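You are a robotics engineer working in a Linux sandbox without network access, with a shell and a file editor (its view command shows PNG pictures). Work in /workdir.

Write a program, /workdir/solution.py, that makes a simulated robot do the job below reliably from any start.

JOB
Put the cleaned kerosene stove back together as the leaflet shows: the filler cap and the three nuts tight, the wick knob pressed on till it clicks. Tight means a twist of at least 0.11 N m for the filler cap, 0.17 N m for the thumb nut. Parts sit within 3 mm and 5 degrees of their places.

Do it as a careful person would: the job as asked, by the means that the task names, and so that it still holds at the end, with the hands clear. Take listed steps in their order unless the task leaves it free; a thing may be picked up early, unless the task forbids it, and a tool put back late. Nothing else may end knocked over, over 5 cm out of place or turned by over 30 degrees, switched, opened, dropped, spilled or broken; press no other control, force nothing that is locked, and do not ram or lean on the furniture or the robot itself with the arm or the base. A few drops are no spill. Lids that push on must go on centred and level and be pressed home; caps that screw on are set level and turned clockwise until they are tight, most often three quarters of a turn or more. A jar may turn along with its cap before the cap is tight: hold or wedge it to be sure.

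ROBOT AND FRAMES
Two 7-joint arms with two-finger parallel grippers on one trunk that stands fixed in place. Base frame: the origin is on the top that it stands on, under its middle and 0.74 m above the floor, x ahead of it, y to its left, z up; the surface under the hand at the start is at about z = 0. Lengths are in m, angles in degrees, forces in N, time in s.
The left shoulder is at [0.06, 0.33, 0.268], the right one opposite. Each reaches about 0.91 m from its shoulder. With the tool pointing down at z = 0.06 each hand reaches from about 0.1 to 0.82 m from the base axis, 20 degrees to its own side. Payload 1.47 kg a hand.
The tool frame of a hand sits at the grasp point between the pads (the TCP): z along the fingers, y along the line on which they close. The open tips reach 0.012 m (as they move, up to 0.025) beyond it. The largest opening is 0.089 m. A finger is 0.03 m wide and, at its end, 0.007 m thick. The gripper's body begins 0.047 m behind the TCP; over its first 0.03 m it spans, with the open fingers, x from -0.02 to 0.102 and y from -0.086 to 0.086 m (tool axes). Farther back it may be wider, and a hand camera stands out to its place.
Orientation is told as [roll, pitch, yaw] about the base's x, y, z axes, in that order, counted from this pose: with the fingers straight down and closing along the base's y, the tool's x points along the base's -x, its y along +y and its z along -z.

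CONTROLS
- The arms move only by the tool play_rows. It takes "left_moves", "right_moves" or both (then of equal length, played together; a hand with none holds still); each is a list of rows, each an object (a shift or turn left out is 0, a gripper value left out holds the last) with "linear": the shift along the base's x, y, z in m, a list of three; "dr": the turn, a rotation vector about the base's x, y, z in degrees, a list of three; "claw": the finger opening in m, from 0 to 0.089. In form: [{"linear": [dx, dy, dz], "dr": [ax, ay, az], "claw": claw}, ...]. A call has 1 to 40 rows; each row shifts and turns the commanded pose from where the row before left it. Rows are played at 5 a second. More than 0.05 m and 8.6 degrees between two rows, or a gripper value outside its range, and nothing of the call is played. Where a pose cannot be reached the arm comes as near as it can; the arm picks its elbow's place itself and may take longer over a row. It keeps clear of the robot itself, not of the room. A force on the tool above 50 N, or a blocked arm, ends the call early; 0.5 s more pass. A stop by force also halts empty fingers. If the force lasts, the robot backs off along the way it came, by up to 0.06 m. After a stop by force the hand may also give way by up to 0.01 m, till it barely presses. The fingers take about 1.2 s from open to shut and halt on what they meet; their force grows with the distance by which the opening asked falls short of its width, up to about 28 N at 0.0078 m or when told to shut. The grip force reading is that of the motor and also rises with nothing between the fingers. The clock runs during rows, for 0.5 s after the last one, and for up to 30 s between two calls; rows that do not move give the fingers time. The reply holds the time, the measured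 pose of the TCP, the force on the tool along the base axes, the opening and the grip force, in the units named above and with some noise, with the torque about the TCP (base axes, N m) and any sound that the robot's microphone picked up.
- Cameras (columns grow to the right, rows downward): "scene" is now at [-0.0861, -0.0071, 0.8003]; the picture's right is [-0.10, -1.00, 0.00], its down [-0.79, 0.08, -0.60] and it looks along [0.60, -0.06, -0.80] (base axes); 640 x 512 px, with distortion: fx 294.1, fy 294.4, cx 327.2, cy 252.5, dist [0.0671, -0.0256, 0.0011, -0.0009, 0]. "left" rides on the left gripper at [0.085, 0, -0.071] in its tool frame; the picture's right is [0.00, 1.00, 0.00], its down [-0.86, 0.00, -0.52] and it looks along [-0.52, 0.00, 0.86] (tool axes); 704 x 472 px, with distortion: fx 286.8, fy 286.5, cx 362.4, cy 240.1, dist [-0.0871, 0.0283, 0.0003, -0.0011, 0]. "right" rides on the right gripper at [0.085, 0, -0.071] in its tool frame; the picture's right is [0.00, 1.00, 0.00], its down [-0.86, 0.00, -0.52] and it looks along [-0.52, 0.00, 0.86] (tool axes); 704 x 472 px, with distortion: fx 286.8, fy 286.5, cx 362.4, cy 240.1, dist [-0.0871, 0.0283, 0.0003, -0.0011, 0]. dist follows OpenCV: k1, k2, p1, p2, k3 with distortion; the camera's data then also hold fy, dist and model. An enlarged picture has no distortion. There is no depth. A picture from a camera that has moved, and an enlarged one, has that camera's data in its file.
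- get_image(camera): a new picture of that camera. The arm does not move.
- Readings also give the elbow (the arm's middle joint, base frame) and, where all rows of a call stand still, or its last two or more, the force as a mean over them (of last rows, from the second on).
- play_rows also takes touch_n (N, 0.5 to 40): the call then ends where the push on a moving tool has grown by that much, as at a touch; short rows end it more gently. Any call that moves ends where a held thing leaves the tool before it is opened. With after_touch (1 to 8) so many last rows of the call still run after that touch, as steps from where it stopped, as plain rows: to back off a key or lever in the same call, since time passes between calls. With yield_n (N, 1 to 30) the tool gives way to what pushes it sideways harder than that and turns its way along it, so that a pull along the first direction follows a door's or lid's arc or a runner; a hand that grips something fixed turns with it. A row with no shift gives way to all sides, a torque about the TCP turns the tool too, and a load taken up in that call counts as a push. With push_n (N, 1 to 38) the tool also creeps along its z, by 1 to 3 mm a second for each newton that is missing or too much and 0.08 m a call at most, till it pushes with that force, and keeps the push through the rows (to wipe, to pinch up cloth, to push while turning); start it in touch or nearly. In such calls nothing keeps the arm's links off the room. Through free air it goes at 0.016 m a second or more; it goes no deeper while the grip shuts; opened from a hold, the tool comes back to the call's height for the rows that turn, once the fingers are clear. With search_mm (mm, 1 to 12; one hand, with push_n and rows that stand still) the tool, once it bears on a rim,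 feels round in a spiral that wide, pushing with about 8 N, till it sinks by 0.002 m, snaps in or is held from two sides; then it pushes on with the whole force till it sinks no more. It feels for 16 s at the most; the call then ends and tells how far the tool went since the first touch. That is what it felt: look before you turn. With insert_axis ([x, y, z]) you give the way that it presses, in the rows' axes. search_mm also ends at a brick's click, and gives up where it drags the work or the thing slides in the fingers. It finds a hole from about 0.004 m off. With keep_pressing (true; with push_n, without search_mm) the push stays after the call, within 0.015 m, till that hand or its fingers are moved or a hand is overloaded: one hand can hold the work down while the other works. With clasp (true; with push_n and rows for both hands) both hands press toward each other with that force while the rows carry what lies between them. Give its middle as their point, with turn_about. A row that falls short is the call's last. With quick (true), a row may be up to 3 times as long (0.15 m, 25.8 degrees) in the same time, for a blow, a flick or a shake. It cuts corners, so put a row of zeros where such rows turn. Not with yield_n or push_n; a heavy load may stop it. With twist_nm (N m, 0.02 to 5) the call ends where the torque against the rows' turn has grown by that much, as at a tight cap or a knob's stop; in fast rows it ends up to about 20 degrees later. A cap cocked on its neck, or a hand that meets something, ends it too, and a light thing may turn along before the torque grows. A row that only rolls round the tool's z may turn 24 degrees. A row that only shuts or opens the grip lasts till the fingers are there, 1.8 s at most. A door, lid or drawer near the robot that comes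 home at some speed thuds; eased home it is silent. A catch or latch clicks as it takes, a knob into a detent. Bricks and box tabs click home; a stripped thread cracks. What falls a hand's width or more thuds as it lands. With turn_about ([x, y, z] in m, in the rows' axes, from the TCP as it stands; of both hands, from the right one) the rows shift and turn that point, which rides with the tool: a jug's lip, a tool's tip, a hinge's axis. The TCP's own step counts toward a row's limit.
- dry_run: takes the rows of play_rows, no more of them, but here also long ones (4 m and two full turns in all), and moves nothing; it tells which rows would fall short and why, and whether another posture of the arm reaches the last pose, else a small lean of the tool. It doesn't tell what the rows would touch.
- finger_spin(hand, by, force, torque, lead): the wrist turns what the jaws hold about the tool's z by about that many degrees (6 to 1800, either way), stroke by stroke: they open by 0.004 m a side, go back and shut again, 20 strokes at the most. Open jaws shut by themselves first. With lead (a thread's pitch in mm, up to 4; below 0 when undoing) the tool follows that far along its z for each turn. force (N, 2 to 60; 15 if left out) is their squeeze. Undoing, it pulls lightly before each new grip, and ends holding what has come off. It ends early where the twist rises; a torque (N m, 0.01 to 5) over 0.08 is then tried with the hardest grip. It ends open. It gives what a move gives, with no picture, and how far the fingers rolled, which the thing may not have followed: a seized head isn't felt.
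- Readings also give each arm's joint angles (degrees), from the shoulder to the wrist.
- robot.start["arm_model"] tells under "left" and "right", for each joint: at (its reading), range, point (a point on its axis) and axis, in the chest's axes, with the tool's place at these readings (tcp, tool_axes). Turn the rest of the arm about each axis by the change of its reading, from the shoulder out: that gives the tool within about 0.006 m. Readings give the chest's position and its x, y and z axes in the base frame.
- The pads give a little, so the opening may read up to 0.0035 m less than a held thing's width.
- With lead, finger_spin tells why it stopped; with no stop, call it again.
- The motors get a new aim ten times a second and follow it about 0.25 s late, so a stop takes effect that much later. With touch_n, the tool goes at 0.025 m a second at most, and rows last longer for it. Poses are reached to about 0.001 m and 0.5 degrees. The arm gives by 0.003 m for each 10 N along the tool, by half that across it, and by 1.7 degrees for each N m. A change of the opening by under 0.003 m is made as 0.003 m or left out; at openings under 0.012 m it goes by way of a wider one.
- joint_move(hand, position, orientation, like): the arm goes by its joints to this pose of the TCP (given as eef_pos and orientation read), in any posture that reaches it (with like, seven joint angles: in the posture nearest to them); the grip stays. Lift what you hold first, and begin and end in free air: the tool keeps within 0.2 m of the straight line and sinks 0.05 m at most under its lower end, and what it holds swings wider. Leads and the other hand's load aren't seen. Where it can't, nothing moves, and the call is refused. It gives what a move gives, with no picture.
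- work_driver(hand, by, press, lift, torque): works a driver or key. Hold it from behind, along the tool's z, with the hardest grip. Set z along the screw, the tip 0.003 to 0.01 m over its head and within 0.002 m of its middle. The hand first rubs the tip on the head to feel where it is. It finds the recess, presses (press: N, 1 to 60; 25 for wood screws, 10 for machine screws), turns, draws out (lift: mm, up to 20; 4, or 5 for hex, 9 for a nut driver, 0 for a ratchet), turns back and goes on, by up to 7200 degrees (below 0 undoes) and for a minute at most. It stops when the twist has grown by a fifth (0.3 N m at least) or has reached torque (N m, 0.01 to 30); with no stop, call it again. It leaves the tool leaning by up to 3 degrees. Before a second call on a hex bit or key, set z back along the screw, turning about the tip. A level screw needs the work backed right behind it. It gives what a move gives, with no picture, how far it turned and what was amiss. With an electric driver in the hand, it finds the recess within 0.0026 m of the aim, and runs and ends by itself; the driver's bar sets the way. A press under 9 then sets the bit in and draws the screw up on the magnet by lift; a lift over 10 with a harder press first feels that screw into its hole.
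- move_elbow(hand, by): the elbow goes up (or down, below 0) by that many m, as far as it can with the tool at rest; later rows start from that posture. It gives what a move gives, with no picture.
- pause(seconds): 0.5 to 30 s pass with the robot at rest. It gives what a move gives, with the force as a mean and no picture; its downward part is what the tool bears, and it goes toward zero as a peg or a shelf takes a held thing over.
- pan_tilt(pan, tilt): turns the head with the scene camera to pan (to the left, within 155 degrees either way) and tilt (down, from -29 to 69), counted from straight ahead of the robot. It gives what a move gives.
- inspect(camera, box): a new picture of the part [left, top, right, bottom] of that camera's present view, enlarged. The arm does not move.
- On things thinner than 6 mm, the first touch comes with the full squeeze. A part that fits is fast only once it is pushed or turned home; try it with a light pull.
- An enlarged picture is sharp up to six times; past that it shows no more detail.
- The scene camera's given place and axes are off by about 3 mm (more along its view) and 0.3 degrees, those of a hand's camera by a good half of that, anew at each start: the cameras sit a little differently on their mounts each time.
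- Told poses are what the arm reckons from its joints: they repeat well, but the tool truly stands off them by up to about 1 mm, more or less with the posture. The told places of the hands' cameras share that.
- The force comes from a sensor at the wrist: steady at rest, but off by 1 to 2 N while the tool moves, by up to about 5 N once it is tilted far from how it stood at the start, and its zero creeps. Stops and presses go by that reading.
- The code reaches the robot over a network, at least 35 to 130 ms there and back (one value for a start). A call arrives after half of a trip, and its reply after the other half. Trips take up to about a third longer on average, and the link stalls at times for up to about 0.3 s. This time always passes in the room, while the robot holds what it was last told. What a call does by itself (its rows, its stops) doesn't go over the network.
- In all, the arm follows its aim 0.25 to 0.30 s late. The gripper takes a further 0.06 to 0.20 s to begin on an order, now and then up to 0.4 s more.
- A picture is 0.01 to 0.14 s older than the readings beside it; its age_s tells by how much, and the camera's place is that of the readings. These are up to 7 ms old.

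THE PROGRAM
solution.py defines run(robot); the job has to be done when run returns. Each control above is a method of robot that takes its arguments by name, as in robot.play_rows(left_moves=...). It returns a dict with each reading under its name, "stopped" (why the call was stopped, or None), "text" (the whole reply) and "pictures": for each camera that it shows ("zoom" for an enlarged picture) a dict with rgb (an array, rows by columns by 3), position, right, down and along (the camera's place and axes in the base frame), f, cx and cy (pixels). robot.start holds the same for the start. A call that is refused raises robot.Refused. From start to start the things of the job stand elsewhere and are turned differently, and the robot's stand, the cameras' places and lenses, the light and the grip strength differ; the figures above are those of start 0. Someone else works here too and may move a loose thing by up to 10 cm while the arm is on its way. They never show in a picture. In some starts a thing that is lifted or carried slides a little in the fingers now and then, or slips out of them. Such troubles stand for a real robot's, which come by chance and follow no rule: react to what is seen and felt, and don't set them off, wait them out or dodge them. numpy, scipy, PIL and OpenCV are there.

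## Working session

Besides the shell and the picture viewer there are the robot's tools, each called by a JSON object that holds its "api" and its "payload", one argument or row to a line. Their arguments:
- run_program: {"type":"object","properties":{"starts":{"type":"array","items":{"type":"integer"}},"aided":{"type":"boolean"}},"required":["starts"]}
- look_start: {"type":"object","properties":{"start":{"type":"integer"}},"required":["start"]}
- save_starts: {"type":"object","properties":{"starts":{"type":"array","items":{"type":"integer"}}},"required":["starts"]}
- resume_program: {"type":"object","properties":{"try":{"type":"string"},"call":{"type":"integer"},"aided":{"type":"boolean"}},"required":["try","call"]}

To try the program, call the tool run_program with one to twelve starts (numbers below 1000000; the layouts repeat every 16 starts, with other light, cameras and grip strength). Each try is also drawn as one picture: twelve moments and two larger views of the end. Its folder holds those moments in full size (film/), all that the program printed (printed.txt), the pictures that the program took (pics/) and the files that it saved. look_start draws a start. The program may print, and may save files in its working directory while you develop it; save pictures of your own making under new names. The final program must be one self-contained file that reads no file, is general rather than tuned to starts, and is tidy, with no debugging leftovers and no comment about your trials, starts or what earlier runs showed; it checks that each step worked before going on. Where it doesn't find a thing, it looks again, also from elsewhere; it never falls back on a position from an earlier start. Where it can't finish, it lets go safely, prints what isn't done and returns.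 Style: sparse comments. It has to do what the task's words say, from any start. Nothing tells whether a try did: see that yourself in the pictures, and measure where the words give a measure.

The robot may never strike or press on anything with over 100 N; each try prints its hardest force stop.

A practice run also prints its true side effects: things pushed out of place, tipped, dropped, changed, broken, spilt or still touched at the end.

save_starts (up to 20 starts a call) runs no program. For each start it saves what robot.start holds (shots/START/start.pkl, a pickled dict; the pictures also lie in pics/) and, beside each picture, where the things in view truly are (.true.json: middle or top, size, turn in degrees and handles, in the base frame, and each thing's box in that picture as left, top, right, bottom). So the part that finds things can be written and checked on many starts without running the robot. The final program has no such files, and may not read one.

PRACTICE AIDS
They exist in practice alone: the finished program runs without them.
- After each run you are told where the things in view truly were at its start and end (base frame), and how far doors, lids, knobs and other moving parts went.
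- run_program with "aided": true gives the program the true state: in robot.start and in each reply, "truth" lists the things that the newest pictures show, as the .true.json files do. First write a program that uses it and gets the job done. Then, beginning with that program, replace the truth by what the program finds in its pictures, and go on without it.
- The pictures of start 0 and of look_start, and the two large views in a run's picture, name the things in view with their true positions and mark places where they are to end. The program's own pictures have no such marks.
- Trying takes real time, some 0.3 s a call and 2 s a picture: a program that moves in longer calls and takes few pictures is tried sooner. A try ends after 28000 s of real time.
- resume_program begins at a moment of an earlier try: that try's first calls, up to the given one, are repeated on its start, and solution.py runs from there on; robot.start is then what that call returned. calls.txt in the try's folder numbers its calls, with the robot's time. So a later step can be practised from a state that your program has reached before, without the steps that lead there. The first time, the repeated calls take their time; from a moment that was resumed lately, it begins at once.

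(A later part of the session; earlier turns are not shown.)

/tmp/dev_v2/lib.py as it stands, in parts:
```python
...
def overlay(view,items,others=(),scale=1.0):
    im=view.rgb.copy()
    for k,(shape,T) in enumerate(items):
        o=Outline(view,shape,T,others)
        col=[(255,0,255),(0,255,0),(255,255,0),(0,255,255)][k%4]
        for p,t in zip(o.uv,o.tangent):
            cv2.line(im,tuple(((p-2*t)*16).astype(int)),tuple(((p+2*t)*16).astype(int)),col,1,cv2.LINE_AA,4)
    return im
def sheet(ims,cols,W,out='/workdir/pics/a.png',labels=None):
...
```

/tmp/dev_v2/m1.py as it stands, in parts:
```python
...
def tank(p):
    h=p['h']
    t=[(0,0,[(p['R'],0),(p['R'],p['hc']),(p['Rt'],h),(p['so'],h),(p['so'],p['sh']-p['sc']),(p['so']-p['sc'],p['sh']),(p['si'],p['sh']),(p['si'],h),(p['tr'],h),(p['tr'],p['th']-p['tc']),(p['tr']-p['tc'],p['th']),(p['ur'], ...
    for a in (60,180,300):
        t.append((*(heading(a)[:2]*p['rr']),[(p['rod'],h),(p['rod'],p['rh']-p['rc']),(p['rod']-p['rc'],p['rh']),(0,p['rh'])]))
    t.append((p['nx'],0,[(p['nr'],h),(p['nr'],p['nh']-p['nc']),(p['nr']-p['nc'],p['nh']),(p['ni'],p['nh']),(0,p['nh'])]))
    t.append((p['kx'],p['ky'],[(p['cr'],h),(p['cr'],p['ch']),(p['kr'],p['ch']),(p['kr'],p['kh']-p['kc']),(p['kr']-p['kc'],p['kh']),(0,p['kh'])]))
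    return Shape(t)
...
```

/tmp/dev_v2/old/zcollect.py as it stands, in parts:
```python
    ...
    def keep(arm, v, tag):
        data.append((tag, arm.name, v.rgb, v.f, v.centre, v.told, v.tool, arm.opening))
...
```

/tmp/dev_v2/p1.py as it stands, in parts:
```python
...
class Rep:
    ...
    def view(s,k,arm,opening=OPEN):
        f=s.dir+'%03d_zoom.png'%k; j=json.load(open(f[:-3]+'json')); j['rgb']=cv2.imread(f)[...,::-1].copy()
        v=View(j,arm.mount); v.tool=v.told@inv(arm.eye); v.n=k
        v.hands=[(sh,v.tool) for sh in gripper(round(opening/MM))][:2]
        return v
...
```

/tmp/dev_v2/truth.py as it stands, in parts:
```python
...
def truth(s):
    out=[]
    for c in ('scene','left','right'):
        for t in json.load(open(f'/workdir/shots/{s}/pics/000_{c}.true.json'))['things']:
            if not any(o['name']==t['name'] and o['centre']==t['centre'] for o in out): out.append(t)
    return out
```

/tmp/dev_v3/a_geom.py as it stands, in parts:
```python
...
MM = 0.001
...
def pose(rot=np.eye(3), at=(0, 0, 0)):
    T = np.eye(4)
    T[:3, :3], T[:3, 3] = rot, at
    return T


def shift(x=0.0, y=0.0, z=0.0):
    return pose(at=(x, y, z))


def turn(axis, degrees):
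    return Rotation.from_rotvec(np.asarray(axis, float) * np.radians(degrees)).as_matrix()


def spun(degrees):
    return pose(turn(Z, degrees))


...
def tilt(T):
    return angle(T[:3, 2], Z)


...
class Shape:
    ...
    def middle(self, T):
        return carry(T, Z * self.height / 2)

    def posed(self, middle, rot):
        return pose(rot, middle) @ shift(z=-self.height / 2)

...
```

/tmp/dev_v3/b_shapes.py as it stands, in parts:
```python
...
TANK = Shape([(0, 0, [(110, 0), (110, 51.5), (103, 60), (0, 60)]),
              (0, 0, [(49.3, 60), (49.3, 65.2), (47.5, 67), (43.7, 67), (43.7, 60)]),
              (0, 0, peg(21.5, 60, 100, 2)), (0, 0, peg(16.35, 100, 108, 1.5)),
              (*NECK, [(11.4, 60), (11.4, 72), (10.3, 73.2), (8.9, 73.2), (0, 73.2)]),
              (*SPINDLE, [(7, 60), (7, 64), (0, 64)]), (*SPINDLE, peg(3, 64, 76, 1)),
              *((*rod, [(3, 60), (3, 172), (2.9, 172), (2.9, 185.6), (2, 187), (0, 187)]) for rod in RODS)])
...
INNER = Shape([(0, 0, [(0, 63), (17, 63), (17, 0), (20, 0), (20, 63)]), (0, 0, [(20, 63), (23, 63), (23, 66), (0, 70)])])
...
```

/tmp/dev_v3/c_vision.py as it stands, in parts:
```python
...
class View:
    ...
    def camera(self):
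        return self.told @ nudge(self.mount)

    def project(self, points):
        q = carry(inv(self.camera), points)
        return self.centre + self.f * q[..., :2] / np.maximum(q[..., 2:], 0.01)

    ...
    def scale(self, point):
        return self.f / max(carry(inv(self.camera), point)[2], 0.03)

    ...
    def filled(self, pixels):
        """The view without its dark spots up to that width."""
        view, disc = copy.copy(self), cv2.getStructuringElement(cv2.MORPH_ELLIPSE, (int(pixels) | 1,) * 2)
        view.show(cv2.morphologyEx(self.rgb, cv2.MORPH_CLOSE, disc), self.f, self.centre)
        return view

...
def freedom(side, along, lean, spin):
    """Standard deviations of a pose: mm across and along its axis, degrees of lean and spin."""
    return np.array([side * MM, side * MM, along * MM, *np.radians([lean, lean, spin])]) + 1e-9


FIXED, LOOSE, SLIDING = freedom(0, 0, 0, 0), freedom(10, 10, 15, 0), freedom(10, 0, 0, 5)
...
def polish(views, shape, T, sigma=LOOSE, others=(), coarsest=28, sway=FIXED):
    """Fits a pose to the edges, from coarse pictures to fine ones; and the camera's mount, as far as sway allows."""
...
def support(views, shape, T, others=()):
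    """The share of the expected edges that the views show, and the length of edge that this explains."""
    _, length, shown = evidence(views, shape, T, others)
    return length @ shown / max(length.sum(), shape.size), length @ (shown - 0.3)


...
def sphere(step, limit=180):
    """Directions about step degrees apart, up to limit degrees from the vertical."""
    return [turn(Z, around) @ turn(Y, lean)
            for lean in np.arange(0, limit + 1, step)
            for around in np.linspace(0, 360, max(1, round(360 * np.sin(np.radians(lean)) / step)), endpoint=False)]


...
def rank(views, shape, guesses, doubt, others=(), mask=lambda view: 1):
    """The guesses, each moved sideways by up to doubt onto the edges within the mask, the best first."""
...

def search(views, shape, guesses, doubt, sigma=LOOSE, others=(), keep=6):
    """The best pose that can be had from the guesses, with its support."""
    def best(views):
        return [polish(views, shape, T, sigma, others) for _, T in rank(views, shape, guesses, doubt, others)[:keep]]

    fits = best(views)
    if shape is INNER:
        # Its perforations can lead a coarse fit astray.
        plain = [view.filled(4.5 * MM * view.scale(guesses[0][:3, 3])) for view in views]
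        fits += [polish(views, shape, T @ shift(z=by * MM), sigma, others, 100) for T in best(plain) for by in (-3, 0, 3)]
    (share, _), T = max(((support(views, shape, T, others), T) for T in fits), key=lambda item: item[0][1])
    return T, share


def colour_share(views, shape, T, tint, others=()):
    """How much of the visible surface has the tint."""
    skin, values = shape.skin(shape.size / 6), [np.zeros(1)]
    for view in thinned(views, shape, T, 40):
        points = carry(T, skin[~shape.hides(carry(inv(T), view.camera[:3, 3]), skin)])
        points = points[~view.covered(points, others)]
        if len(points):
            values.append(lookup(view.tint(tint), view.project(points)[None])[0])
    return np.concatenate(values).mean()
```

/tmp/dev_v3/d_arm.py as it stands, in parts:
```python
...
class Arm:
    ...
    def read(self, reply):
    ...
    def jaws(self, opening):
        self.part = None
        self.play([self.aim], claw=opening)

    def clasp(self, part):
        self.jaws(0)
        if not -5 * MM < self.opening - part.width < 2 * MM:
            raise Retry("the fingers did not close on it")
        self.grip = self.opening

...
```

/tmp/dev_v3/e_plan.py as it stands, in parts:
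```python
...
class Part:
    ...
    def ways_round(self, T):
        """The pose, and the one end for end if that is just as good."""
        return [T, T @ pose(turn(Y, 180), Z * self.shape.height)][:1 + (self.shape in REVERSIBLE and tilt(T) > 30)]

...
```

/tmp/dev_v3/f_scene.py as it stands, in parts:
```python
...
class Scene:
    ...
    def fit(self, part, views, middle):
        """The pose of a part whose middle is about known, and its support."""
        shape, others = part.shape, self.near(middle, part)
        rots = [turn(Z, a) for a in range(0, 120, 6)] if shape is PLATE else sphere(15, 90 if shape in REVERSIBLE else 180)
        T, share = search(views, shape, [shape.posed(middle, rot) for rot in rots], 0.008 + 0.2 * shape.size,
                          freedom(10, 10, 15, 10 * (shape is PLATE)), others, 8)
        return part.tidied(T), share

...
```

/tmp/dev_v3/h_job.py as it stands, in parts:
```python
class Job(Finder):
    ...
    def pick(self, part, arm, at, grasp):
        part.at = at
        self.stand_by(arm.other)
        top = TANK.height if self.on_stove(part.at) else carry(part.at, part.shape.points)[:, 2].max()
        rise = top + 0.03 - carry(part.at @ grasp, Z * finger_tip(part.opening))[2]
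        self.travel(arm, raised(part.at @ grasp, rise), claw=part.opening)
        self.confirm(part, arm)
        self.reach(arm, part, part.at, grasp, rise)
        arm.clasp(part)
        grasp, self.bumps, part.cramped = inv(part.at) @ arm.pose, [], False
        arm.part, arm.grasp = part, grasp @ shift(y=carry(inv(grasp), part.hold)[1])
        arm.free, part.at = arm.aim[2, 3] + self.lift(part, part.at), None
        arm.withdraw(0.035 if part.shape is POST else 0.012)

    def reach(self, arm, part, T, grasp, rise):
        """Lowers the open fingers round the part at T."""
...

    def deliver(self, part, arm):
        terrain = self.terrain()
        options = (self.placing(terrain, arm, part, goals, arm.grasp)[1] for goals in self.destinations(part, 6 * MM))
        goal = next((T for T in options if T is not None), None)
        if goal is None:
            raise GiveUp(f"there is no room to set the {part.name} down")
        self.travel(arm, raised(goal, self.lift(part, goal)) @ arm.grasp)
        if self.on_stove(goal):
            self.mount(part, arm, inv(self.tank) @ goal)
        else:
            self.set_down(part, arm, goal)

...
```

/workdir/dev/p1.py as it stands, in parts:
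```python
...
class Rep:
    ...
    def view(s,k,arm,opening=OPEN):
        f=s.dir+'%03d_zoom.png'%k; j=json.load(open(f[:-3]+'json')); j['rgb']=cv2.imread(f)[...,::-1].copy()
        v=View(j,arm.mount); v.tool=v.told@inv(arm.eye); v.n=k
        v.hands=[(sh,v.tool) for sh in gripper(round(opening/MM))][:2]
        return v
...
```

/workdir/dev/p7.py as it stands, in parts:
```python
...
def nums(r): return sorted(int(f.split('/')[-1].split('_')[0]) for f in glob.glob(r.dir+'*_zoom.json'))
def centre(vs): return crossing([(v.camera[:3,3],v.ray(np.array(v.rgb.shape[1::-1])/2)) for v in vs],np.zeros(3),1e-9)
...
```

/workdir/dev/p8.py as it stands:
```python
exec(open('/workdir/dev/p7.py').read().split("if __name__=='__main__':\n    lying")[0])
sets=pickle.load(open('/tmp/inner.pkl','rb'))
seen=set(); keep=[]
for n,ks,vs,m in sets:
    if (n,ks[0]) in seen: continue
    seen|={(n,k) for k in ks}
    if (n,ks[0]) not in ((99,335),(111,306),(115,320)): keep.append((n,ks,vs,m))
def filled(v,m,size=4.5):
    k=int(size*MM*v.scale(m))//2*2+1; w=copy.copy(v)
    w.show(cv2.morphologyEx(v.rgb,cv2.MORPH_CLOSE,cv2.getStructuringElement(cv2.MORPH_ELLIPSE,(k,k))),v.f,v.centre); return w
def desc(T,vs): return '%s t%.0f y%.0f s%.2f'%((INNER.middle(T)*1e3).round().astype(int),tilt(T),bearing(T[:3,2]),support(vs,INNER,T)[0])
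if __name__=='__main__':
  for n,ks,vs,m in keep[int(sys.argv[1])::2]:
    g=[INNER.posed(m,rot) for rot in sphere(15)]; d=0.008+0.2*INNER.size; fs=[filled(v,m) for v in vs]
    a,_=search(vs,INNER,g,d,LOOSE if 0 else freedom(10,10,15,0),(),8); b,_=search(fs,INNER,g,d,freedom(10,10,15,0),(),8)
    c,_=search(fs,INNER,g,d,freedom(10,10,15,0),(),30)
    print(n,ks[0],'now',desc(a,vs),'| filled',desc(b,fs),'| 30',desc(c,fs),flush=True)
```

```bash
cd /workdir/dev; cat p10.py p11.py; cat p9.py; cat > p15.py <<'E'
exec(open('/workdir/dev/p4.py').read().split("if __name__=='__main__':\n    job=built")[0])
r=Rep(0); r.dir='/workdir/runs/030_start112/pics/'
job=r.job
for p in job.parts: p.at=None
job.tank=pose(turn(Z,91+180),(0.447,0.013,0))
vs=[r.view(k,r.R) for k in (31,34,36)]
job.tank=max((job.tank@spun(a) for a in range(0,360,2)),key=lambda T:support(vs,TANK,T)[1])
T=polish(vs,TANK,job.tank,SLIDING,coarsest=40,sway=freedom(4,4,0.4,0.4)); print('mount',r.R.mount*1e3,support(vs,TANK,T))
inner=job.parts[4]
ims=[]
for ks in ((341,344,349),(359,362,367)):
    vs=[r.view(k,r.R) for k in ks]
    T,sh=job.fit(inner,vs,np.array([0.656,-0.465,0.021])); print(ks,INNER.middle(T)*1e3,T[:3,2],support(vs,INNER,T))
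    F=T@pose(turn(Y,180),Z*INNER.height)
    best=None
    for dz in (-6,-3,0,3,6):
        P=polish(vs,INNER,F@shift(z=dz*MM),freedom(10,10,15,0),(),100); s=support(vs,INNER,P); print('   flip',dz,INNER.middle(P)*1e3,P[:3,2],s)
        if best is None or s[1]>best[0]: best=s[1],P
    ims+=[overlay(v,[(INNER,best[1])]) for v in vs]
sheet(ims,3,560)
E
python3 p15.py
```

```text
exec(open('/workdir/dev/p8.py').read().split("if __name__=='__main__':\n  for n,ks")[0])
r=Rep(0); r.dir='/workdir/runs/029_start112/pics/'
r.R.mount[:]=[s for s in sets if s[0]==112][0][2][0].mount
def shaken(views,shape,T,sigma,others=(),coarsest=60):
    random=np.random.default_rng(0)
    for _ in range(3):
        middle,rots=shape.middle(T),(T[:3,:3],T[:3,:3]@turn(Y,180))
        starts=[shape.posed(middle+random.normal(0,4*MM,3),turn(random.normal(0,1,3),6)@rot) for rot in rots*10]
        T=max([T,*(polish(views,shape,P,sigma,others,coarsest) for P in starts)],key=lambda T:support(views,shape,T,others)[1])
    return T
cases=[((340,343,346),(657,-465,17)),((367,370,372),(658,-464,15)),((391,394,397),(658,-464,15)),((473,476,479),(659,-465,16))]
for ks,m in cases[int(sys.argv[1])::2]:
  for off in ((0,0,0),(-3,2,5)):
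    vs=[r.view(k,r.R) for k in ks]; mm=(np.array(m)+off)*MM; sg=freedom(10,10,15,0)
    g=[INNER.posed(mm,rot) for rot in sphere(15)]; d=0.008+0.2*INNER.size
    a,_=search(vs,INNER,g,d,sg,(),8); t0=time.time(); b=shaken(vs,INNER,a,sg); t=time.time()-t0
    c,_=search(vs,INNER,g,d,sg,(),40)
    fs=[filled(v,mm) for v in vs]; e,_=search(fs,INNER,g,d,sg,(),8); e=polish(vs,INNER,e,sg,coarsest=80)
    print(ks[0],'now',desc(a,vs),'| shaken',desc(b,vs),'%.0fs'%t,'| 40',desc(c,vs),'| filled',desc(e,vs),flush=True)
exec(open('/workdir/dev/p8.py').read().split("if __name__=='__main__':\n  for n,ks")[0])
r=Rep(0); r.dir='/workdir/runs/029_start112/pics/'
r.R.mount[:]=[s for s in sets if s[0]==112][0][2][0].mount
cases=[(112,ks,[r.view(k,r.R) for k in ks],np.array(m)*MM) for ks,m in [((340,343,346),(657,-465,17)),((367,370,372),(658,-464,15)),((391,394,397),(658,-464,15)),((473,476,479),(659,-465,16))]]+keep[1:]
for n,ks,vs,m in cases[int(sys.argv[1])::2]:
  out=[]
  for off in ((0,0,0),(-3,2,5),(5,5,-3)):
    mm=m+np.array(off)*MM; t0=time.time()
    a,_=search(vs,INNER,[INNER.posed(mm,rot) for rot in sphere(15)],0.008+0.2*INNER.size,freedom(10,10,15,0),(),8); out.append(desc(a,vs))
  print(n,ks[0],' | '.join(out),'firm %.2f'%max(firmness(v,INNER,a) for v in vs),'%.0fs'%(time.time()-t0),flush=True)
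exec(open('/workdir/dev/p8.py').read().split("if __name__=='__main__':\n  for n,ks")[0])
r=Rep(0); r.dir='/workdir/runs/029_start112/pics/'
r.R.mount[:]=[s for s in sets if s[0]==112][0][2][0].mount; print(r.R.mount*1e3)
ims=[]
for ks in ((340,343,346),(367,370,372),(391,394,397),(473,476,479)):
    vs=[r.view(k,r.R) for k in ks]; m=np.array([0.656,-0.465,0.021])
    g=[INNER.posed(m,rot) for rot in sphere(15)]; d=0.008+0.2*INNER.size
    a,_=search(vs,INNER,g,d,freedom(10,10,15,0),(),8)
    T0=INNER.posed(m,turn(Z,-23)@turn(Y,87)); b=polish(vs,INNER,T0,freedom(10,10,15,0),coarsest=80)
    print(ks,'search',desc(a,vs),'| from truth',desc(b,vs),'| alone',[desc(polish([v],INNER,T0,freedom(3,3,3,0),coarsest=80),[v]) for v in vs],[(v.camera[:3,3]*1e3).round() for v in vs][:0])
    if ks[0]==367: ims=[overlay(v,[(INNER,b)]) for v in vs]
sheet(ims,3,600)
mount [ 0.827   0.4809 -1.0641 -0.232   1.973   0.4284] (np.float64(0.7434985963208925), np.float64(5.1363728257203185))
(341, 344, 349) [ 655.1434 -464.703    21.7739] [ 0.8986 -0.4355  0.0532] (np.float64(0.5941101843995161), np.float64(0.2626679918779605))
   flip -6 [ 660.601  -467.2763   22.0913] [-0.8991  0.4352 -0.0467] (np.float64(0.3986024419369508), np.float64(0.1141462417263314))
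   flip -3 [ 656.8862 -465.4917   21.7785] [-0.9005  0.4329 -0.0414] (np.float64(0.41566979003734295), np.float64(0.14668744733812425))
   flip 0 [ 654.3425 -464.2525   21.6282] [-0.9075  0.4192 -0.0275] (np.float64(0.3865641641018238), np.float64(0.10961771997046581))
   flip 3 [ 652.3038 -463.3581   21.6238] [-0.9048  0.4245 -0.0324] (np.float64(0.5071680847576668), np.float64(0.2629109201251504))
   flip 6 [ 649.3261 -461.7991   20.8408] [-0.8992  0.4309 -0.0761] (np.float64(0.34015195347544763), np.float64(0.05150888158483319))
(359, 362, 367) [ 652.2734 -463.2229   20.8864] [-0.9044  0.4257 -0.0289] (np.float64(0.4986201575566603), np.float64(0.2521253239572284))
   flip -6 [ 648.0578 -461.0567   20.359 ] [ 0.8993 -0.4342  0.0516] (np.float64(0.4002994539146196), np.float64(0.09110286238579718))
   flip -3 [ 649.8801 -461.9357   20.3351] [ 0.9013 -0.4306  0.0473] (np.float64(0.44031836648224193), np.float64(0.1273136185162477))
   flip 0 [ 651.8856 -462.8854   20.4199] [ 0.9039 -0.4261  0.0383] (np.float64(0.4816505548441582), np.float64(0.16239650850900406))
   flip 3 [ 655.2049 -464.5655   21.0017] [ 0.8989 -0.4352  0.0516] (np.float64(0.5742877213520362), np.float64(0.24708688762652775))
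   flip 6 [ 657.9857 -465.7938   20.9648] [ 0.899  -0.4353  0.0487] (np.float64(0.4682396726912593), np.float64(0.1496099947532159))
```

```bash
cd /workdir/dev; cat p8.py; cat p7.py; ls -la /tmp/*.pkl
```

```text
exec(open('/workdir/dev/p7.py').read().split("if __name__=='__main__':\n    lying")[0])
sets=pickle.load(open('/tmp/inner.pkl','rb'))
seen=set(); keep=[]
for n,ks,vs,m in sets:
    if (n,ks[0]) in seen: continue
    seen|={(n,k) for k in ks}
    if (n,ks[0]) not in ((99,335),(111,306),(115,320)): keep.append((n,ks,vs,m))
def filled(v,m,size=4.5):
    k=int(size*MM*v.scale(m))//2*2+1; w=copy.copy(v)
    w.show(cv2.morphologyEx(v.rgb,cv2.MORPH_CLOSE,cv2.getStructuringElement(cv2.MORPH_ELLIPSE,(k,k))),v.f,v.centre); return w
def desc(T,vs): return '%s t%.0f y%.0f s%.2f'%((INNER.middle(T)*1e3).round().astype(int),tilt(T),bearing(T[:3,2]),support(vs,INNER,T)[0])
if __name__=='__main__':
  for n,ks,vs,m in keep[int(sys.argv[1])::2]:
    g=[INNER.posed(m,rot) for rot in sphere(15)]; d=0.008+0.2*INNER.size; fs=[filled(v,m) for v in vs]
    a,_=search(vs,INNER,g,d,LOOSE if 0 else freedom(10,10,15,0),(),8); b,_=search(fs,INNER,g,d,freedom(10,10,15,0),(),8)
    c,_=search(fs,INNER,g,d,freedom(10,10,15,0),(),30)
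    print(n,ks[0],'now',desc(a,vs),'| filled',desc(b,fs),'| 30',desc(c,fs),flush=True)
exec(open('/workdir/dev/p4.py').read().split("if __name__=='__main__':\n    job=built")[0])
def nums(r): return sorted(int(f.split('/')[-1].split('_')[0]) for f in glob.glob(r.dir+'*_zoom.json'))
def centre(vs): return crossing([(v.camera[:3,3],v.ray(np.array(v.rgb.shape[1::-1])/2)) for v in vs],np.zeros(3),1e-9)
def collect(run,n):
    r=Rep(n%16); r.dir=f'/workdir/runs/{run}_start{n}/pics/'; ks=nums(r); job=r.job
    cal=ks[2:5],ks[7:10]
    vs=[r.view(k,r.L) for k in cal[0]]; c=centre(vs)*[1,1,0]
    T=polish(vs,TANK,pose(at=c),freedom(10,0,0,0)); T=max((T@spun(a) for a in range(0,360,3)),key=lambda T:support(vs[:2],TANK,T)[1])
    for arm,kk in zip((r.L,r.R),cal): T=polish([r.view(k,arm) for k in kk],TANK,T,SLIDING,coarsest=40,sway=freedom(4,4,0.4,0.4))
    sets=[]
    for a,b,c in zip(ks,ks[1:],ks[2:]):
        if 250<a<560 and 2<=b-a<=4 and 2<=c-b<=4:
            vs=[r.view(k,r.R) for k in (a,b,c)]; m=centre(vs)
            miss=max(np.linalg.norm(v.project(m)-np.array(v.rgb.shape[1::-1])/2)/v.scale(m) for v in vs)
            if miss<0.03 and m[1]<-0.15 and 0.008<m[2]<0.03 and all(0.1<v.camera[2,3]<0.3 for v in vs): sets.append((n,(a,b,c),vs,m))
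    return sets
if __name__=='__main__':
    lying=[n for n in range(16) if any('inner' in t['name'] and t['tilt']>60 for t in truth(n))]; print(lying)
    out=[]
    for run,ns in (('025',range(96,108)),('029',range(108,120))):
        for n in ns:
            if n%16 in lying: out+=collect(run,n)
    print([(n,k) for n,k,_,_ in out]); pickle.dump(out,open('/tmp/inner.pkl','wb'))
    sheet([vs[1].rgb for _,_,vs,_ in out],6,240,labels=[(n,k[0]) for n,k,_,_ in out])
-rw-r--r-- 1 agent agent 225339093 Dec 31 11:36 /tmp/inner.pkl
-rw-r--r-- 1 agent agent       597 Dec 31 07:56 /tmp/p1.pkl
```

```bash
cd /workdir/dev; python3 - <<'E'
s=open('c_vision.py').read()
a=s.index('def search(views'); b=s.index('def colour_share')
new='''def search(views, shape, guesses, doubt, sigma=LOOSE, others=(), keep=6):
    """The best pose that can be had from the guesses, with its support."""
    def polished(views):
        return [polish(views, shape, T, sigma, others) for _, T in rank(views, shape, guesses, doubt, others)[:keep]]

    def slid(poses):
        return [polish(views, shape, T @ shift(z=by * MM), sigma, others, 100) for T in poses for by in (-3, 0, 3)]

    def best(fits):
        (share, _), T = max(((support(views, shape, T, others), T) for T in fits), key=lambda item: item[0][1])
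        return T, share

    if shape is not INNER:
        return best(polished(views))
    # Its perforations can lead a coarse fit astray, and its ends look much alike.
    plain = [view.filled(4.5 * MM * view.scale(guesses[0][:3, 3])) for view in views]
    T, share = best(polished(views) + slid(polished(plain)))
    return max((T, share), best(slid([shape.end_for_end(T)])), key=lambda fit: fit[1])


'''
s=s[:a]+new+s[b:]
open('c_vision.py','w').write(s)
E
cat a_geom.py
```

```text
"""Reassembles the kerosene stove in the leaflet's order."""
import copy
import functools
import itertools
import re

import cv2
import numpy as np
from scipy import ndimage
from scipy.spatial.transform import Rotation

MM = 0.001
X, Y, Z = np.eye(3)
DOWN = np.diag([-1.0, 1.0, -1.0])


def unit(v):
    return v / (np.linalg.norm(v, axis=-1, keepdims=True) + 1e-12)


def pose(rot=np.eye(3), at=(0, 0, 0)):
    T = np.eye(4)
    T[:3, :3], T[:3, 3] = rot, at
    return T


def shift(x=0.0, y=0.0, z=0.0):
    return pose(at=(x, y, z))


def turn(axis, degrees):
    return Rotation.from_rotvec(np.asarray(axis, float) * np.radians(degrees)).as_matrix()


def spun(degrees):
    return pose(turn(Z, degrees))


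def raised(T, height):
    return shift(z=height) @ T


def nudge(v):
    return pose(Rotation.from_rotvec(v[3:]).as_matrix(), v[:3])


def inv(T):
    return pose(T[:3, :3].T, -T[:3, :3].T @ T[:3, 3])


def carry(T, points):
    return np.asarray(points) @ T[:3, :3].T + T[:3, 3]


def angle(a, b):
    return np.degrees(np.arccos(np.clip(unit(a) @ unit(b), -1, 1)))


def swing(a, b):
    """Smallest rotation that takes direction a to direction b."""
    axis = np.cross(a, b)
    if np.linalg.norm(axis) < 1e-9:
        axis = np.cross(a, X if abs(a[0]) < 0.9 else Y)
    return turn(unit(axis), angle(a, b))


def heading(degrees):
    return turn(Z, degrees) @ X


def bearing(v):
    return np.degrees(np.arctan2(v[1], v[0]))


def tilt(T):
    return angle(T[:3, 2], Z)


def gap(a, b):
    return float(np.hypot(*(a[:2] - b[:2])))


class Shape:
    """Turned profiles (x, y, [(r, z), ...]) and boxes (yaw, low, high), given in mm."""

    def __init__(self, turned=(), boxes=()):
        self.given, self.cones, self.skins, points, along = (turned, boxes), [], {}, [], []
        for x, y, profile in turned:
            centre, profile = np.array([x, y]) * MM, np.array(profile, float) * MM
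            self.cones += [(*centre, *a, *(b - a)) for a, b in zip(profile, profile[1:])]
            for r, z in dict.fromkeys(map(tuple, profile[profile[:, 0] > 0])):
                a = np.linspace(0, 2 * np.pi, 96 if r > 0.04 else 48 if r > 0.005 else 16, endpoint=False)
                points.append(np.c_[centre + r * np.c_[np.cos(a), np.sin(a)], a * 0 + z])
                along.append(np.c_[-np.sin(a), np.cos(a), a * 0] * r * a[1])
        self.cones = np.array(self.cones).reshape(-1, 6)
        self.boxes = [(turn(Z, yaw), np.array(low) * MM, np.array(high) * MM) for yaw, low, high in boxes]
        for rot, low, high in self.boxes:
            for k, corner in np.ndindex(3, 4):
                pick = np.roll([0, corner % 2, corner // 2], k)
                steps = np.linspace(0.1, 0.9, 6)[:, None] * np.eye(3)[k]
                points.append((low + (pick + steps) * (high - low)) @ rot.T)
                along.append(np.tile(rot[:, k] * (high - low)[k] / 6, (6, 1)))
        self.points, self.along = np.vstack(points), np.vstack(along)
        self.radius, self.height = np.hypot(*self.points[:, :2].T).max(), self.points[:, 2].max()
        self.size = np.hypot(self.radius, self.height / 2)

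    def joined(self, other, at):
        """This shape with another one standing upright at a point of it."""
        (x, y, z), (turned, boxes) = at / MM, other.given
        return Shape([*self.given[0], *((x + u, y + v, np.add(profile, [0, z])) for u, v, profile in turned)],
                     [*self.given[1], *((yaw, low + z * Z, high + z * Z) for yaw, low, high in boxes)])

    def middle(self, T):
        return carry(T, Z * self.height / 2)

    def posed(self, middle, rot):
        return pose(rot, middle) @ shift(z=-self.height / 2)

    def edges(self, eye):
        """Points and tangents of all rims, and of the walls' outlines as seen from eye."""
        walls = self.cones[(np.abs(self.cones[:, 5]) > 3.5 * MM) & (np.abs(self.cones[:, 4]) < 1e-6)]
        offset = eye[:2] - walls[:, :2]
        spread = np.arccos(np.minimum(walls[:, 2] / np.hypot(*offset.T), 1))
        a = np.arctan2(offset[:, 1], offset[:, 0])[:, None] + np.outer(spread, [-1, 1])
        sides = np.empty((len(walls), 2, 12, 3))
        sides[..., 0] = (walls[:, :1] + walls[:, 2:3] * np.cos(a))[..., None]
        sides[..., 1] = (walls[:, 1:2] + walls[:, 2:3] * np.sin(a))[..., None]
        sides[..., 2] = (walls[:, 3:4] + walls[:, 5:6] * np.linspace(0.08, 0.92, 12))[:, None]
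        upward = np.outer(np.repeat(walls[:, 5] / 12, 24), Z)
        return np.vstack([self.points, sides.reshape(-1, 3)]), np.vstack([self.along, upward])

    def hides(self, eye, points, slack=0.3 * MM):
        """Which of the points lie behind this shape as seen from eye."""
        ray = points - eye
        ray = np.where(np.abs(ray) < 1e-7, 1e-7, ray)
        end = 1 - slack / np.linalg.norm(ray, axis=1, keepdims=True)
        x, y, r, z, dr, dz = self.cones.T
        t0, dt = (z - eye[2]) / ray[:, 2:], dz / ray[:, 2:]
        ax, ay = eye[0] - x + ray[:, :1] * t0, eye[1] - y + ray[:, 1:2] * t0
        bx, by = ray[:, :1] * dt, ray[:, 1:2] * dt
        a, b, c = bx * bx + by * by - dr * dr + 1e-18, ax * bx + ay * by - r * dr, ax * ax + ay * ay - r * r
        square = b * b - a * c
        hidden = np.zeros(len(points), bool)
        for sign in (-1, 1):
            s = (-b + sign * np.sqrt(np.maximum(square, 0))) / a
            t = t0 + s * dt
            hidden |= ((square > 0) & (s >= 0) & (s <= 1) & (t > 0) & (t < end)).any(1)
        for rot, low, high in self.boxes:
            step = ray @ rot
            step = np.where(np.abs(step) < 1e-9, 1e-9, step)
            t = np.sort([(low - eye @ rot) / step, (high - eye @ rot) / step], axis=0)
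            enter, leave = t[0].max(1), t[1].min(1)
            hidden |= (leave - enter > 1e-4) & (leave > 0) & (enter < end[:, 0])
        return hidden

    def skin(self, spacing=2 * MM):
        """Points all over the surface."""
        def steps(length):
            return np.linspace(0, 1, int(np.ceil(length / spacing)) + 1)

        if spacing not in self.skins:
            points = []
            for x, y, r, z, dr, dz in self.cones:
                for s in steps(np.hypot(dr, dz)):
                    a = 2 * np.pi * steps(2 * np.pi * (r + s * dr))
                    points.append(np.c_[np.cos(a), np.sin(a), 0 * a] * (r + s * dr) + [x, y, z + s * dz])
            for rot, low, high in self.boxes:
                grid = np.stack(np.meshgrid(*map(steps, high - low)), -1).reshape(-1, 3)
                points.append((low + grid[((grid == 0) | (grid == 1)).any(1)] * (high - low)) @ rot.T)
            self.skins[spacing] = np.vstack(points)
        return self.skins[spacing]
```

```bash
cd /workdir/dev; python3 - <<'E'
s=open('a_geom.py').read()
old="""    def edges(self, eye):
"""
new="""    def end_for_end(self, T):
        return T @ pose(turn(Y, 180), Z * self.height)

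    def edges(self, eye):
"""
s=s.replace(old,new); open('a_geom.py','w').write(s)
s=open('e_plan.py').read()
old="[T, T @ pose(turn(Y, 180), Z * self.shape.height)]"
assert old in s
s=s.replace(old,"[T, self.shape.end_for_end(T)]"); open('e_plan.py','w').write(s)
s=open('h_job.py').read()
old="""        self.reach(arm, part, part.at, grasp, rise)
        arm.clasp(part)
        grasp, self.bumps"""
new="""        self.reach(arm, part, part.at, grasp, rise)
        self.seize(arm, part)
        grasp, self.bumps"""
assert old in s
s=s.replace(old,new)
old="""    def deliver(self, part, arm):
"""
new='''    def seize(self, arm, part):
        """Shuts the jaws. A miss puts the part's pose in doubt, unless they met the inner tube's narrow end."""
        try:
            arm.clasp(part)
        except Retry:
            if part.shape is INNER and tilt(part.at) > 30 and 36 * MM < arm.opening < 41 * MM:
                part.at = INNER.end_for_end(part.at)
            else:
                part.doubtful = True
            raise

    def deliver(self, part, arm):
'''
s=s.replace(old,new); open('h_job.py','w').write(s)
E
cat > p16.py <<'E'
exec(open('/workdir/dev/p8.py').read().split("if __name__=='__main__':\n  for n,ks")[0])
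def calibrated(run,n):
    r=Rep(n%16); r.dir=f'/workdir/runs/{run}_start{n}/pics/'; ks=nums(r)
    cal=ks[2:5],ks[7:10]
    vs=[r.view(k,r.L) for k in cal[0]]; c=centre(vs)*[1,1,0]
    T=polish(vs,TANK,pose(at=c),freedom(10,0,0,0)); T=max((T@spun(a) for a in range(0,360,3)),key=lambda T:support(vs[:2],TANK,T)[1])
    for arm,kk in zip((r.L,r.R),cal): T=polish([r.view(k,arm) for k in kk],TANK,T,SLIDING,coarsest=40,sway=freedom(4,4,0.4,0.4))
    return r,ks
if __name__=='__main__':
  r,_=calibrated('030',112)
  cases=[(112,ks,[r.view(k,r.R) for k in ks],np.array((655,-465,21))*MM) for ks in ((341,344,349),(359,362,367))]
  r,_=calibrated('029',112)
  cases+=[(112,ks,[r.view(k,r.R) for k in ks],np.array(m)*MM) for ks,m in [((340,343,346),(657,-465,17)),((367,370,372),(658,-464,15)),((391,394,397),(658,-464,15)),((473,476,479),(659,-465,16))]]+keep[1:]
  for n,ks,vs,m in cases[int(sys.argv[1])::2]:
    out=[]
    for off in ((0,0,0),(-3,2,5),(5,5,-3)):
      mm=m+np.array(off)*MM; t0=time.time()
      a,_=search(vs,INNER,[INNER.posed(mm,rot) for rot in sphere(15)],0.008+0.2*INNER.size,freedom(10,10,15,0),(),8); out.append(desc(a,vs))
    print(n,ks[0],' | '.join(out),'%.0fs'%(time.time()-t0),flush=True)
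E
(OMP_NUM_THREADS=1 python3 p16.py 0 > /tmp/o0 2>&1 & OMP_NUM_THREADS=1 python3 p16.py 1 > /tmp/o1 2>&1; wait); cat /tmp/o0 /tmp/o1
```

```text
112 341 [ 655 -465   22] t87 y-26 s0.59 | [ 655 -465   22] t87 y-26 s0.59 | [ 655 -465   22] t87 y-26 s0.59 5s
112 340 [ 655 -465   21] t87 y-26 s0.57 | [ 655 -465   21] t87 y-26 s0.58 | [ 656 -464   18] t86 y-26 s0.42 5s
112 391 [ 655 -465   21] t87 y-26 s0.57 | [ 655 -465   21] t87 y-26 s0.57 | [ 660 -465    5] t82 y-22 s0.38 5s
96 376 [ 556 -566   21] t87 y-129 s0.59 | [ 556 -566   21] t87 y-129 s0.59 | [ 556 -566   21] t87 y-129 s0.59 5s
111 403 [ 492 -534   22] t87 y-86 s0.55 | [ 492 -534   22] t87 y-86 s0.55 | [ 492 -534   22] t87 y-86 s0.55 5s
115 400 [ 671 -414   21] t87 y-86 s0.59 | [ 671 -414   22] t87 y-86 s0.59 | [ 671 -414   21] t87 y-86 s0.59 5s
112 359 [ 655 -465   21] t87 y-26 s0.57 | [ 655 -465   21] t87 y-26 s0.57 | [ 655 -465   21] t87 y-26 s0.57 5s
112 367 [ 655 -465   22] t88 y-26 s0.55 | [ 655 -465   22] t88 y-26 s0.55 | [ 655 -465   22] t88 y-26 s0.55 5s
112 473 [ 655 -465   21] t87 y-26 s0.60 | [ 655 -465   21] t87 y-26 s0.59 | [ 655 -465   21] t87 y-26 s0.59 5s
99 412 [ 670 -414   22] t87 y-87 s0.64 | [ 670 -414   22] t87 y-87 s0.64 | [ 670 -414   22] t87 y-87 s0.64 5s
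112 503 [ 531 -553   22] t87 y-129 s0.55 | [ 531 -553   22] t87 y-129 s0.55 | [ 531 -553   22] t87 y-129 s0.55 5s
```

```bash
cd /workdir/dev; cat > p17.py <<'E'
exec(open('/workdir/dev/p16.py').read().split("if __name__=='__main__':\n  r,_=")[0])
del sets,keep
for n in list(range(108,120))[int(sys.argv[1])::2]+list(range(104,108))[int(sys.argv[1])::2]:
    t=[t for t in truth(n%16) if 'inner' in t['name']]
    if not t: print(n,'no truth'); continue
    c=np.array(t[0]['centre'])
    r,ks=calibrated('029' if n>=108 else '025',n)
    wide=r.view(ks[10],r.R); best=None
    for k in ks[12:34]:
        v=r.view(k,r.R)
        if v.camera[1,3]>0 or v.camera[2,3]<0.35: continue
        miss=np.linalg.norm(v.project(c)-np.array(v.rgb.shape[1::-1])/2)/v.scale(c)
        if miss<0.025 and best is None: best=v
    if best is None: print(n,'none'); continue
    out=[]
    for off in ((0,0,0),(-3,6,-8)):
        mm=c+np.array(off)*MM; vs=[best,wide]
        a,_=search(vs,INNER,[INNER.posed(mm,rot) for rot in sphere(15)],0.008+0.2*INNER.size,freedom(10,10,15,0),(),8)
        f=max(support(vs,INNER,polish(vs,INNER,INNER.end_for_end(a)@shift(z=by*MM),freedom(10,10,15,0),(),100))[0] for by in (-3,0,3))
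        out.append(desc(a,vs)+' flip %.2f'%f)
    print(n,'true',(c*1e3).round(),round(t[0]['tilt']),' | '.join(out),flush=True)
E
(OMP_NUM_THREADS=1 python3 p17.py 0 > /tmp/o0 2>&1 & OMP_NUM_THREADS=1 python3 p17.py 1 > /tmp/o1 2>&1; wait); cat /tmp/o0 /tmp/o1
```

```text
108 true [ 623. -352.   43.] 0 [ 624 -351   41] t1 y-117 s0.80 flip 0.42 | [ 624 -352   41] t0 y21 s0.81 flip 0.44
110 true [ 548. -352.   43.] 0 [ 550 -352   41] t0 y139 s0.84 flip 0.42 | [ 550 -352   41] t0 y166 s0.83 flip 0.42
112 true [ 656. -465.   21.] 87 [ 652 -463   20] t92 y155 s0.71 flip 0.63 | [ 652 -463   20] t92 y155 s0.71 flip 0.65
114 true [ 413. -235.   43.] 0 [ 414 -234   41] t0 y-83 s0.77 flip 0.37 | [ 414 -234   41] t0 y-86 s0.77 flip 0.38
116 true [ 566. -211.   43.] 0 [ 565 -213   40] t1 y87 s0.82 flip 0.38 | [ 565 -213   40] t1 y102 s0.83 flip 0.37
118 true [ 594. -312.   43.] 0 [ 594 -313   41] t0 y166 s0.85 flip 0.41 | [ 594 -313   42] t0 y158 s0.85 flip 0.41
104 true [ 633. -337.   43.] 2 [ 631 -337   42] t2 y-33 s0.74 flip 0.39 | [ 631 -337   42] t2 y-32 s0.75 flip 0.39
106 true [ 537. -325.   43.] 0 [ 538 -323   42] t1 y-93 s0.82 flip 0.38 | [ 538 -324   42] t0 y178 s0.83 flip 0.40
109 true [ 528. -320.   43.] 0 [ 526 -320   42] t0 y-37 s0.84 flip 0.42 | [ 526 -320   42] t0 y-35 s0.84 flip 0.42
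111 true [ 491. -536.   21.] 87 [ 493 -535   24] t80 y-85 s0.68 flip 0.55 | [ 493 -535   24] t81 y-85 s0.68 flip 0.55
113 true [ 611. -265.   43.] 0 [ 610 -266   43] t0 y5 s0.74 flip 0.35 | [ 610 -266   43] t0 y5 s0.74 flip 0.35
115 true [ 670. -417.   22.] 87 [ 670 -416   22] t87 y-87 s0.75 flip 0.55 | [ 670 -416   22] t87 y-87 s0.75 flip 0.55
117 true [ 539. -261.   43.] 0 [ 539 -260   43] t0 y-138 s0.86 flip 0.43 | [ 539 -260   43] t0 y-137 s0.86 flip 0.43
119 true [ 603. -268.   43.] 0 [ 602 -266   41] t2 y-106 s0.71 flip 0.42 | [ 602 -266   41] t2 y-106 s0.71 flip 0.42
105 true [464. -89.  43.] 0 [463 -89  41] t3 y-36 s0.65 flip 0.30 | [463 -89  41] t3 y-36 s0.65 flip 0.31
107 true [ 628. -322.   43.] 0 [ 630 -322   42] t0 y148 s0.78 flip 0.41 | [ 630 -322   42] t0 y147 s0.79 flip 0.41
```

```bash
cd /workdir/dev; cat zdev.py zsteps.py zrun.py; cat ../runs/029_start116/printed.txt; tail -3 ../runs/029_start116/calls.txt; ls ../runs/029_start116/pics | grep png | tr '\n' ' ' | sed 's/_zoom.png//g' | cut -c600-2000
```

```text
import pickle, traceback
np.set_printoptions(precision=3, suppress=True, linewidth=200)
LOG = dict(n=0, views=[])


def spy(robot, quiet=False):
    class R:
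        start, Refused = robot.start, robot.Refused
        def __getattr__(self, name):
            def call(**k):
                r = getattr(robot, name)(**k)
                LOG['n'] += 1
                LOG['last'] = r
                if name != 'inspect' and not quiet:
                    for h in ('left', 'right'):
                        if h + '_moves' in k or k.get('hand') == h or name == 'pause' and LOG.get('h') == h:
                            LOG['h'] = h
                            opts = {a: b for a, b in k.items() if not a.endswith('_moves')}
                            extra = [l for l in r['text'].split('\n') if not re.match(r'(left|right|time_s|chest|head|truth)', l) and l.strip()]
                            print(f"  #{LOG['n']} {h[0]} n{len(k.get(h + '_moves', []))}", opts or '', (np.array(r[h + '_eef_pos']) * 1e3).round(1).tolist(), r[h + '_orientation'], 'F', r[h + '_wrist_force'], 'T', r[h + '_torque'],
                                  'w', r[h + '_gripper_width'], r[h + '_finger_force'], (r['stopped'] or '')[:75], ' | '.join(extra)[:300], r[h + '_joint angles'] if 'leant' in r['text'] or r['stopped'] and 'force on the tool changed' not in r['stopped'] else '')
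                return r
            return call
    return R()


_look = Arm.look
def look(self, *a):
    v = _look(self, *a)
    LOG['views'].append(dict(n=LOG['n'], arm=self.name, told=v.told, mount=v.mount.copy(), table=self.table, poses=[(x.pose, x.opening) for x in (self, self.other)]))
    v.n = LOG['n']
    return v
Arm.look = look

NAMES = {id(v): k for k, v in list(globals().items()) if isinstance(v, Shape)}
_polish = polish
def noisy(views, shape, T, sigma=LOOSE, others=(), coarsest=28, sway=FIXED):
    if QUIET: return _polish(views, shape, T, sigma, others, coarsest, sway)
    m = views[0].mount.copy()
    R = _polish(views, shape, T, sigma, others, coarsest, sway)
    if not QUIET: print('    fit', NAMES.get(id(shape), 'STOVE'), [getattr(v, 'n', 0) for v in views], 'd', (R[:3, 3] - T[:3, 3]) * 1e3, 'r', difference(T, R)[1], 'sway', (views[0].mount - m)[:3] * 1e3,
          'sup', [round(float(support([v], shape, R, others)[0]), 2) for v in views])
    LOG.setdefault('fits', []).append((NAMES.get(id(shape), shape.given), [(v.n, v.mount.copy()) for v in views], T, R, [(NAMES.get(id(s), s.given), P) for s, P in others]))
    return R


QUIET = []
_search = search
def search(*a, **k):
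    QUIET.append(1)
    try:
        return _search(*a, **k)
    finally:
        QUIET.pop()


def dump():
    pickle.dump({k: LOG.get(k) for k in ('views', 'fits')}, open('log.pkl', 'wb'))


def save_state(job, robot, tag):
    start = {k: robot.start[k] for k in ('chest position', 'arm_model', 'text')}
    arms = [{k: (dict(v, rgb=np.zeros(v['rgb'].shape[:2] + (0,))) if k == 'lens' else v) for k, v in vars(a).items() if k not in ('robot', 'other', 'part')} for a in job.arms]
    extra = {k: v for k, v in vars(job).items() if k in ('tank', 'leaflet', 'bare', 'top')}
    pickle.dump(dict(v=2, extra=extra, arms=arms, parts=[(p.at, p.place, p.done, p.doubtful, p.last) for p in job.parts], n=LOG['n']), open(f'state_{tag}.pkl', 'wb'))
    print('STATE', tag, 'call', LOG['n'])


def load_state(robot, data):
    job = Job.__new__(Job)
    job.arms = Arm.__new__(Arm), Arm.__new__(Arm)
    for a, d, o in zip(job.arms, data['arms'], job.arms[::-1]):
        vars(a).update(d, robot=robot, other=o, part=None)
    job.parts, job.bumps = make_parts(), []
    vars(job).update(data['extra'])
    job.stove = TANK
    for a in job.arms: a.heard, a.ledge = '', carry(job.leaflet, LEDGE)
    if not data.get('v'): job.tank = job.tank @ spun(-90)
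    for p, (p.at, p.place, p.done, p.doubtful, p.last) in zip(job.parts, data['parts']):
        if not data.get('v'):
            if p.place is not None: p.place = spun(90) @ p.place
            if p.shape is PLATE and p.at is not None: p.at = p.at @ spun(-90)
        if p.done: job.stove = job.stove.joined(p.shape, p.place[:3, 3])
    LOG['n'] = data['n']
    return job


_follow = Arm.follow
def follow(self, poses, stopped):
    _follow(self, poses, stopped)
    m, r = difference(self.aim, self.pose)
    if np.linalg.norm(m) > 1.5 * MM or np.linalg.norm(r) > 0.7: print('      off', (m * 1e3).round(1), r.round(1))
Arm.follow = follow


def TRUTH(arm, part):
    r = arm.robot.get_image(camera='scene')
    for t in r.get('truth') or []:
        if 'tank' in t['name'] or part.name in t['name'] and t['centre'][2] > 0.05: print('      TRUE', t['name'], t['centre'], t['yaw'], t['tilt'], t['foot_top_z'])
def report(job, robot, parts):
    r = robot.get_image(camera='scene')
    tr = r.get('truth') or []
    out = []
    for p in parts:
        T = job.where(p)
        ts = [t for t in tr if p.name in t['name']]
        if T is None or not ts:
            out.append(f'{p.name}: {"MISSING" if T is None else "unseen"}'); continue
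        t = min(ts, key=lambda t: np.linalg.norm(p.shape.middle(T) - t['centre']))
        out.append(f"{p.name}: {((p.shape.middle(T) - t['centre']) * 1e3).round().astype(int)} t{tilt(T):.0f}/{t['tilt']}")
    print('REPORT', '; '.join(out))

STEPS = range(0, 14)
STATE = b''


def report(job, robot, parts):
    r = robot.get_image(camera='scene')
    tr = r.get('truth') or []
    out = []
    for p in parts:
        T = job.where(p)
        ts = [t for t in tr if p.name in t['name']]
        if T is None or not ts:
            out.append(f'{p.name}: {"MISSING" if T is None else "unseen"}'); continue
        t = min(ts, key=lambda t: np.linalg.norm(p.shape.middle(T) - t['centre']))
        out.append(f"{p.name}: {((p.shape.middle(T) - t['centre']) * 1e3).round().astype(int)} t{tilt(T):.0f}/{t['tilt']}")
    print('REPORT', '; '.join(out))


def run(robot):
    global polish
    robot = spy(robot)
    job = load_state(robot, pickle.loads(STATE)) if STATE else Job(robot)
    try:
        if not STATE:
            job.attempt('survey', job.survey)
            report(job, robot, job.parts)
            save_state(job, robot, 0)
        polish = noisy
        for k in STEPS:
            print('==', k, job.parts[k].name, 't', LOG.get('last', {}).get('time_s'))
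            job.attempt(job.parts[k].name, job.install, job.parts[k])
            report(job, robot, [job.parts[k]])
            save_state(job, robot, k + 1)
        job.attempt('end', job.let_go)
    except Exception:
        print(traceback.format_exc())
    dump()
    print('END', [p.name for p in job.parts if not p.done], '\n' * 900)
thumb nut: it slipped out of the fingers
thumb nut: the fingers met something beside it
thumb nut: no hand can take it where it lies
thumb nut: the fingers met something beside it
thumb nut: no hand can take it where it lies
thumb nut: the fingers met something beside it
thumb nut: no hand can take it where it lies
thumb nut: failed seven times
Not done: thumb nut, thumb nut
790 1441.8 s move_elbow
791 1474.4 s play_rows
792 1480.9 s play_rows
5 778 779 784 786 787 794 806 808 809 818 831 833 834 842 
```

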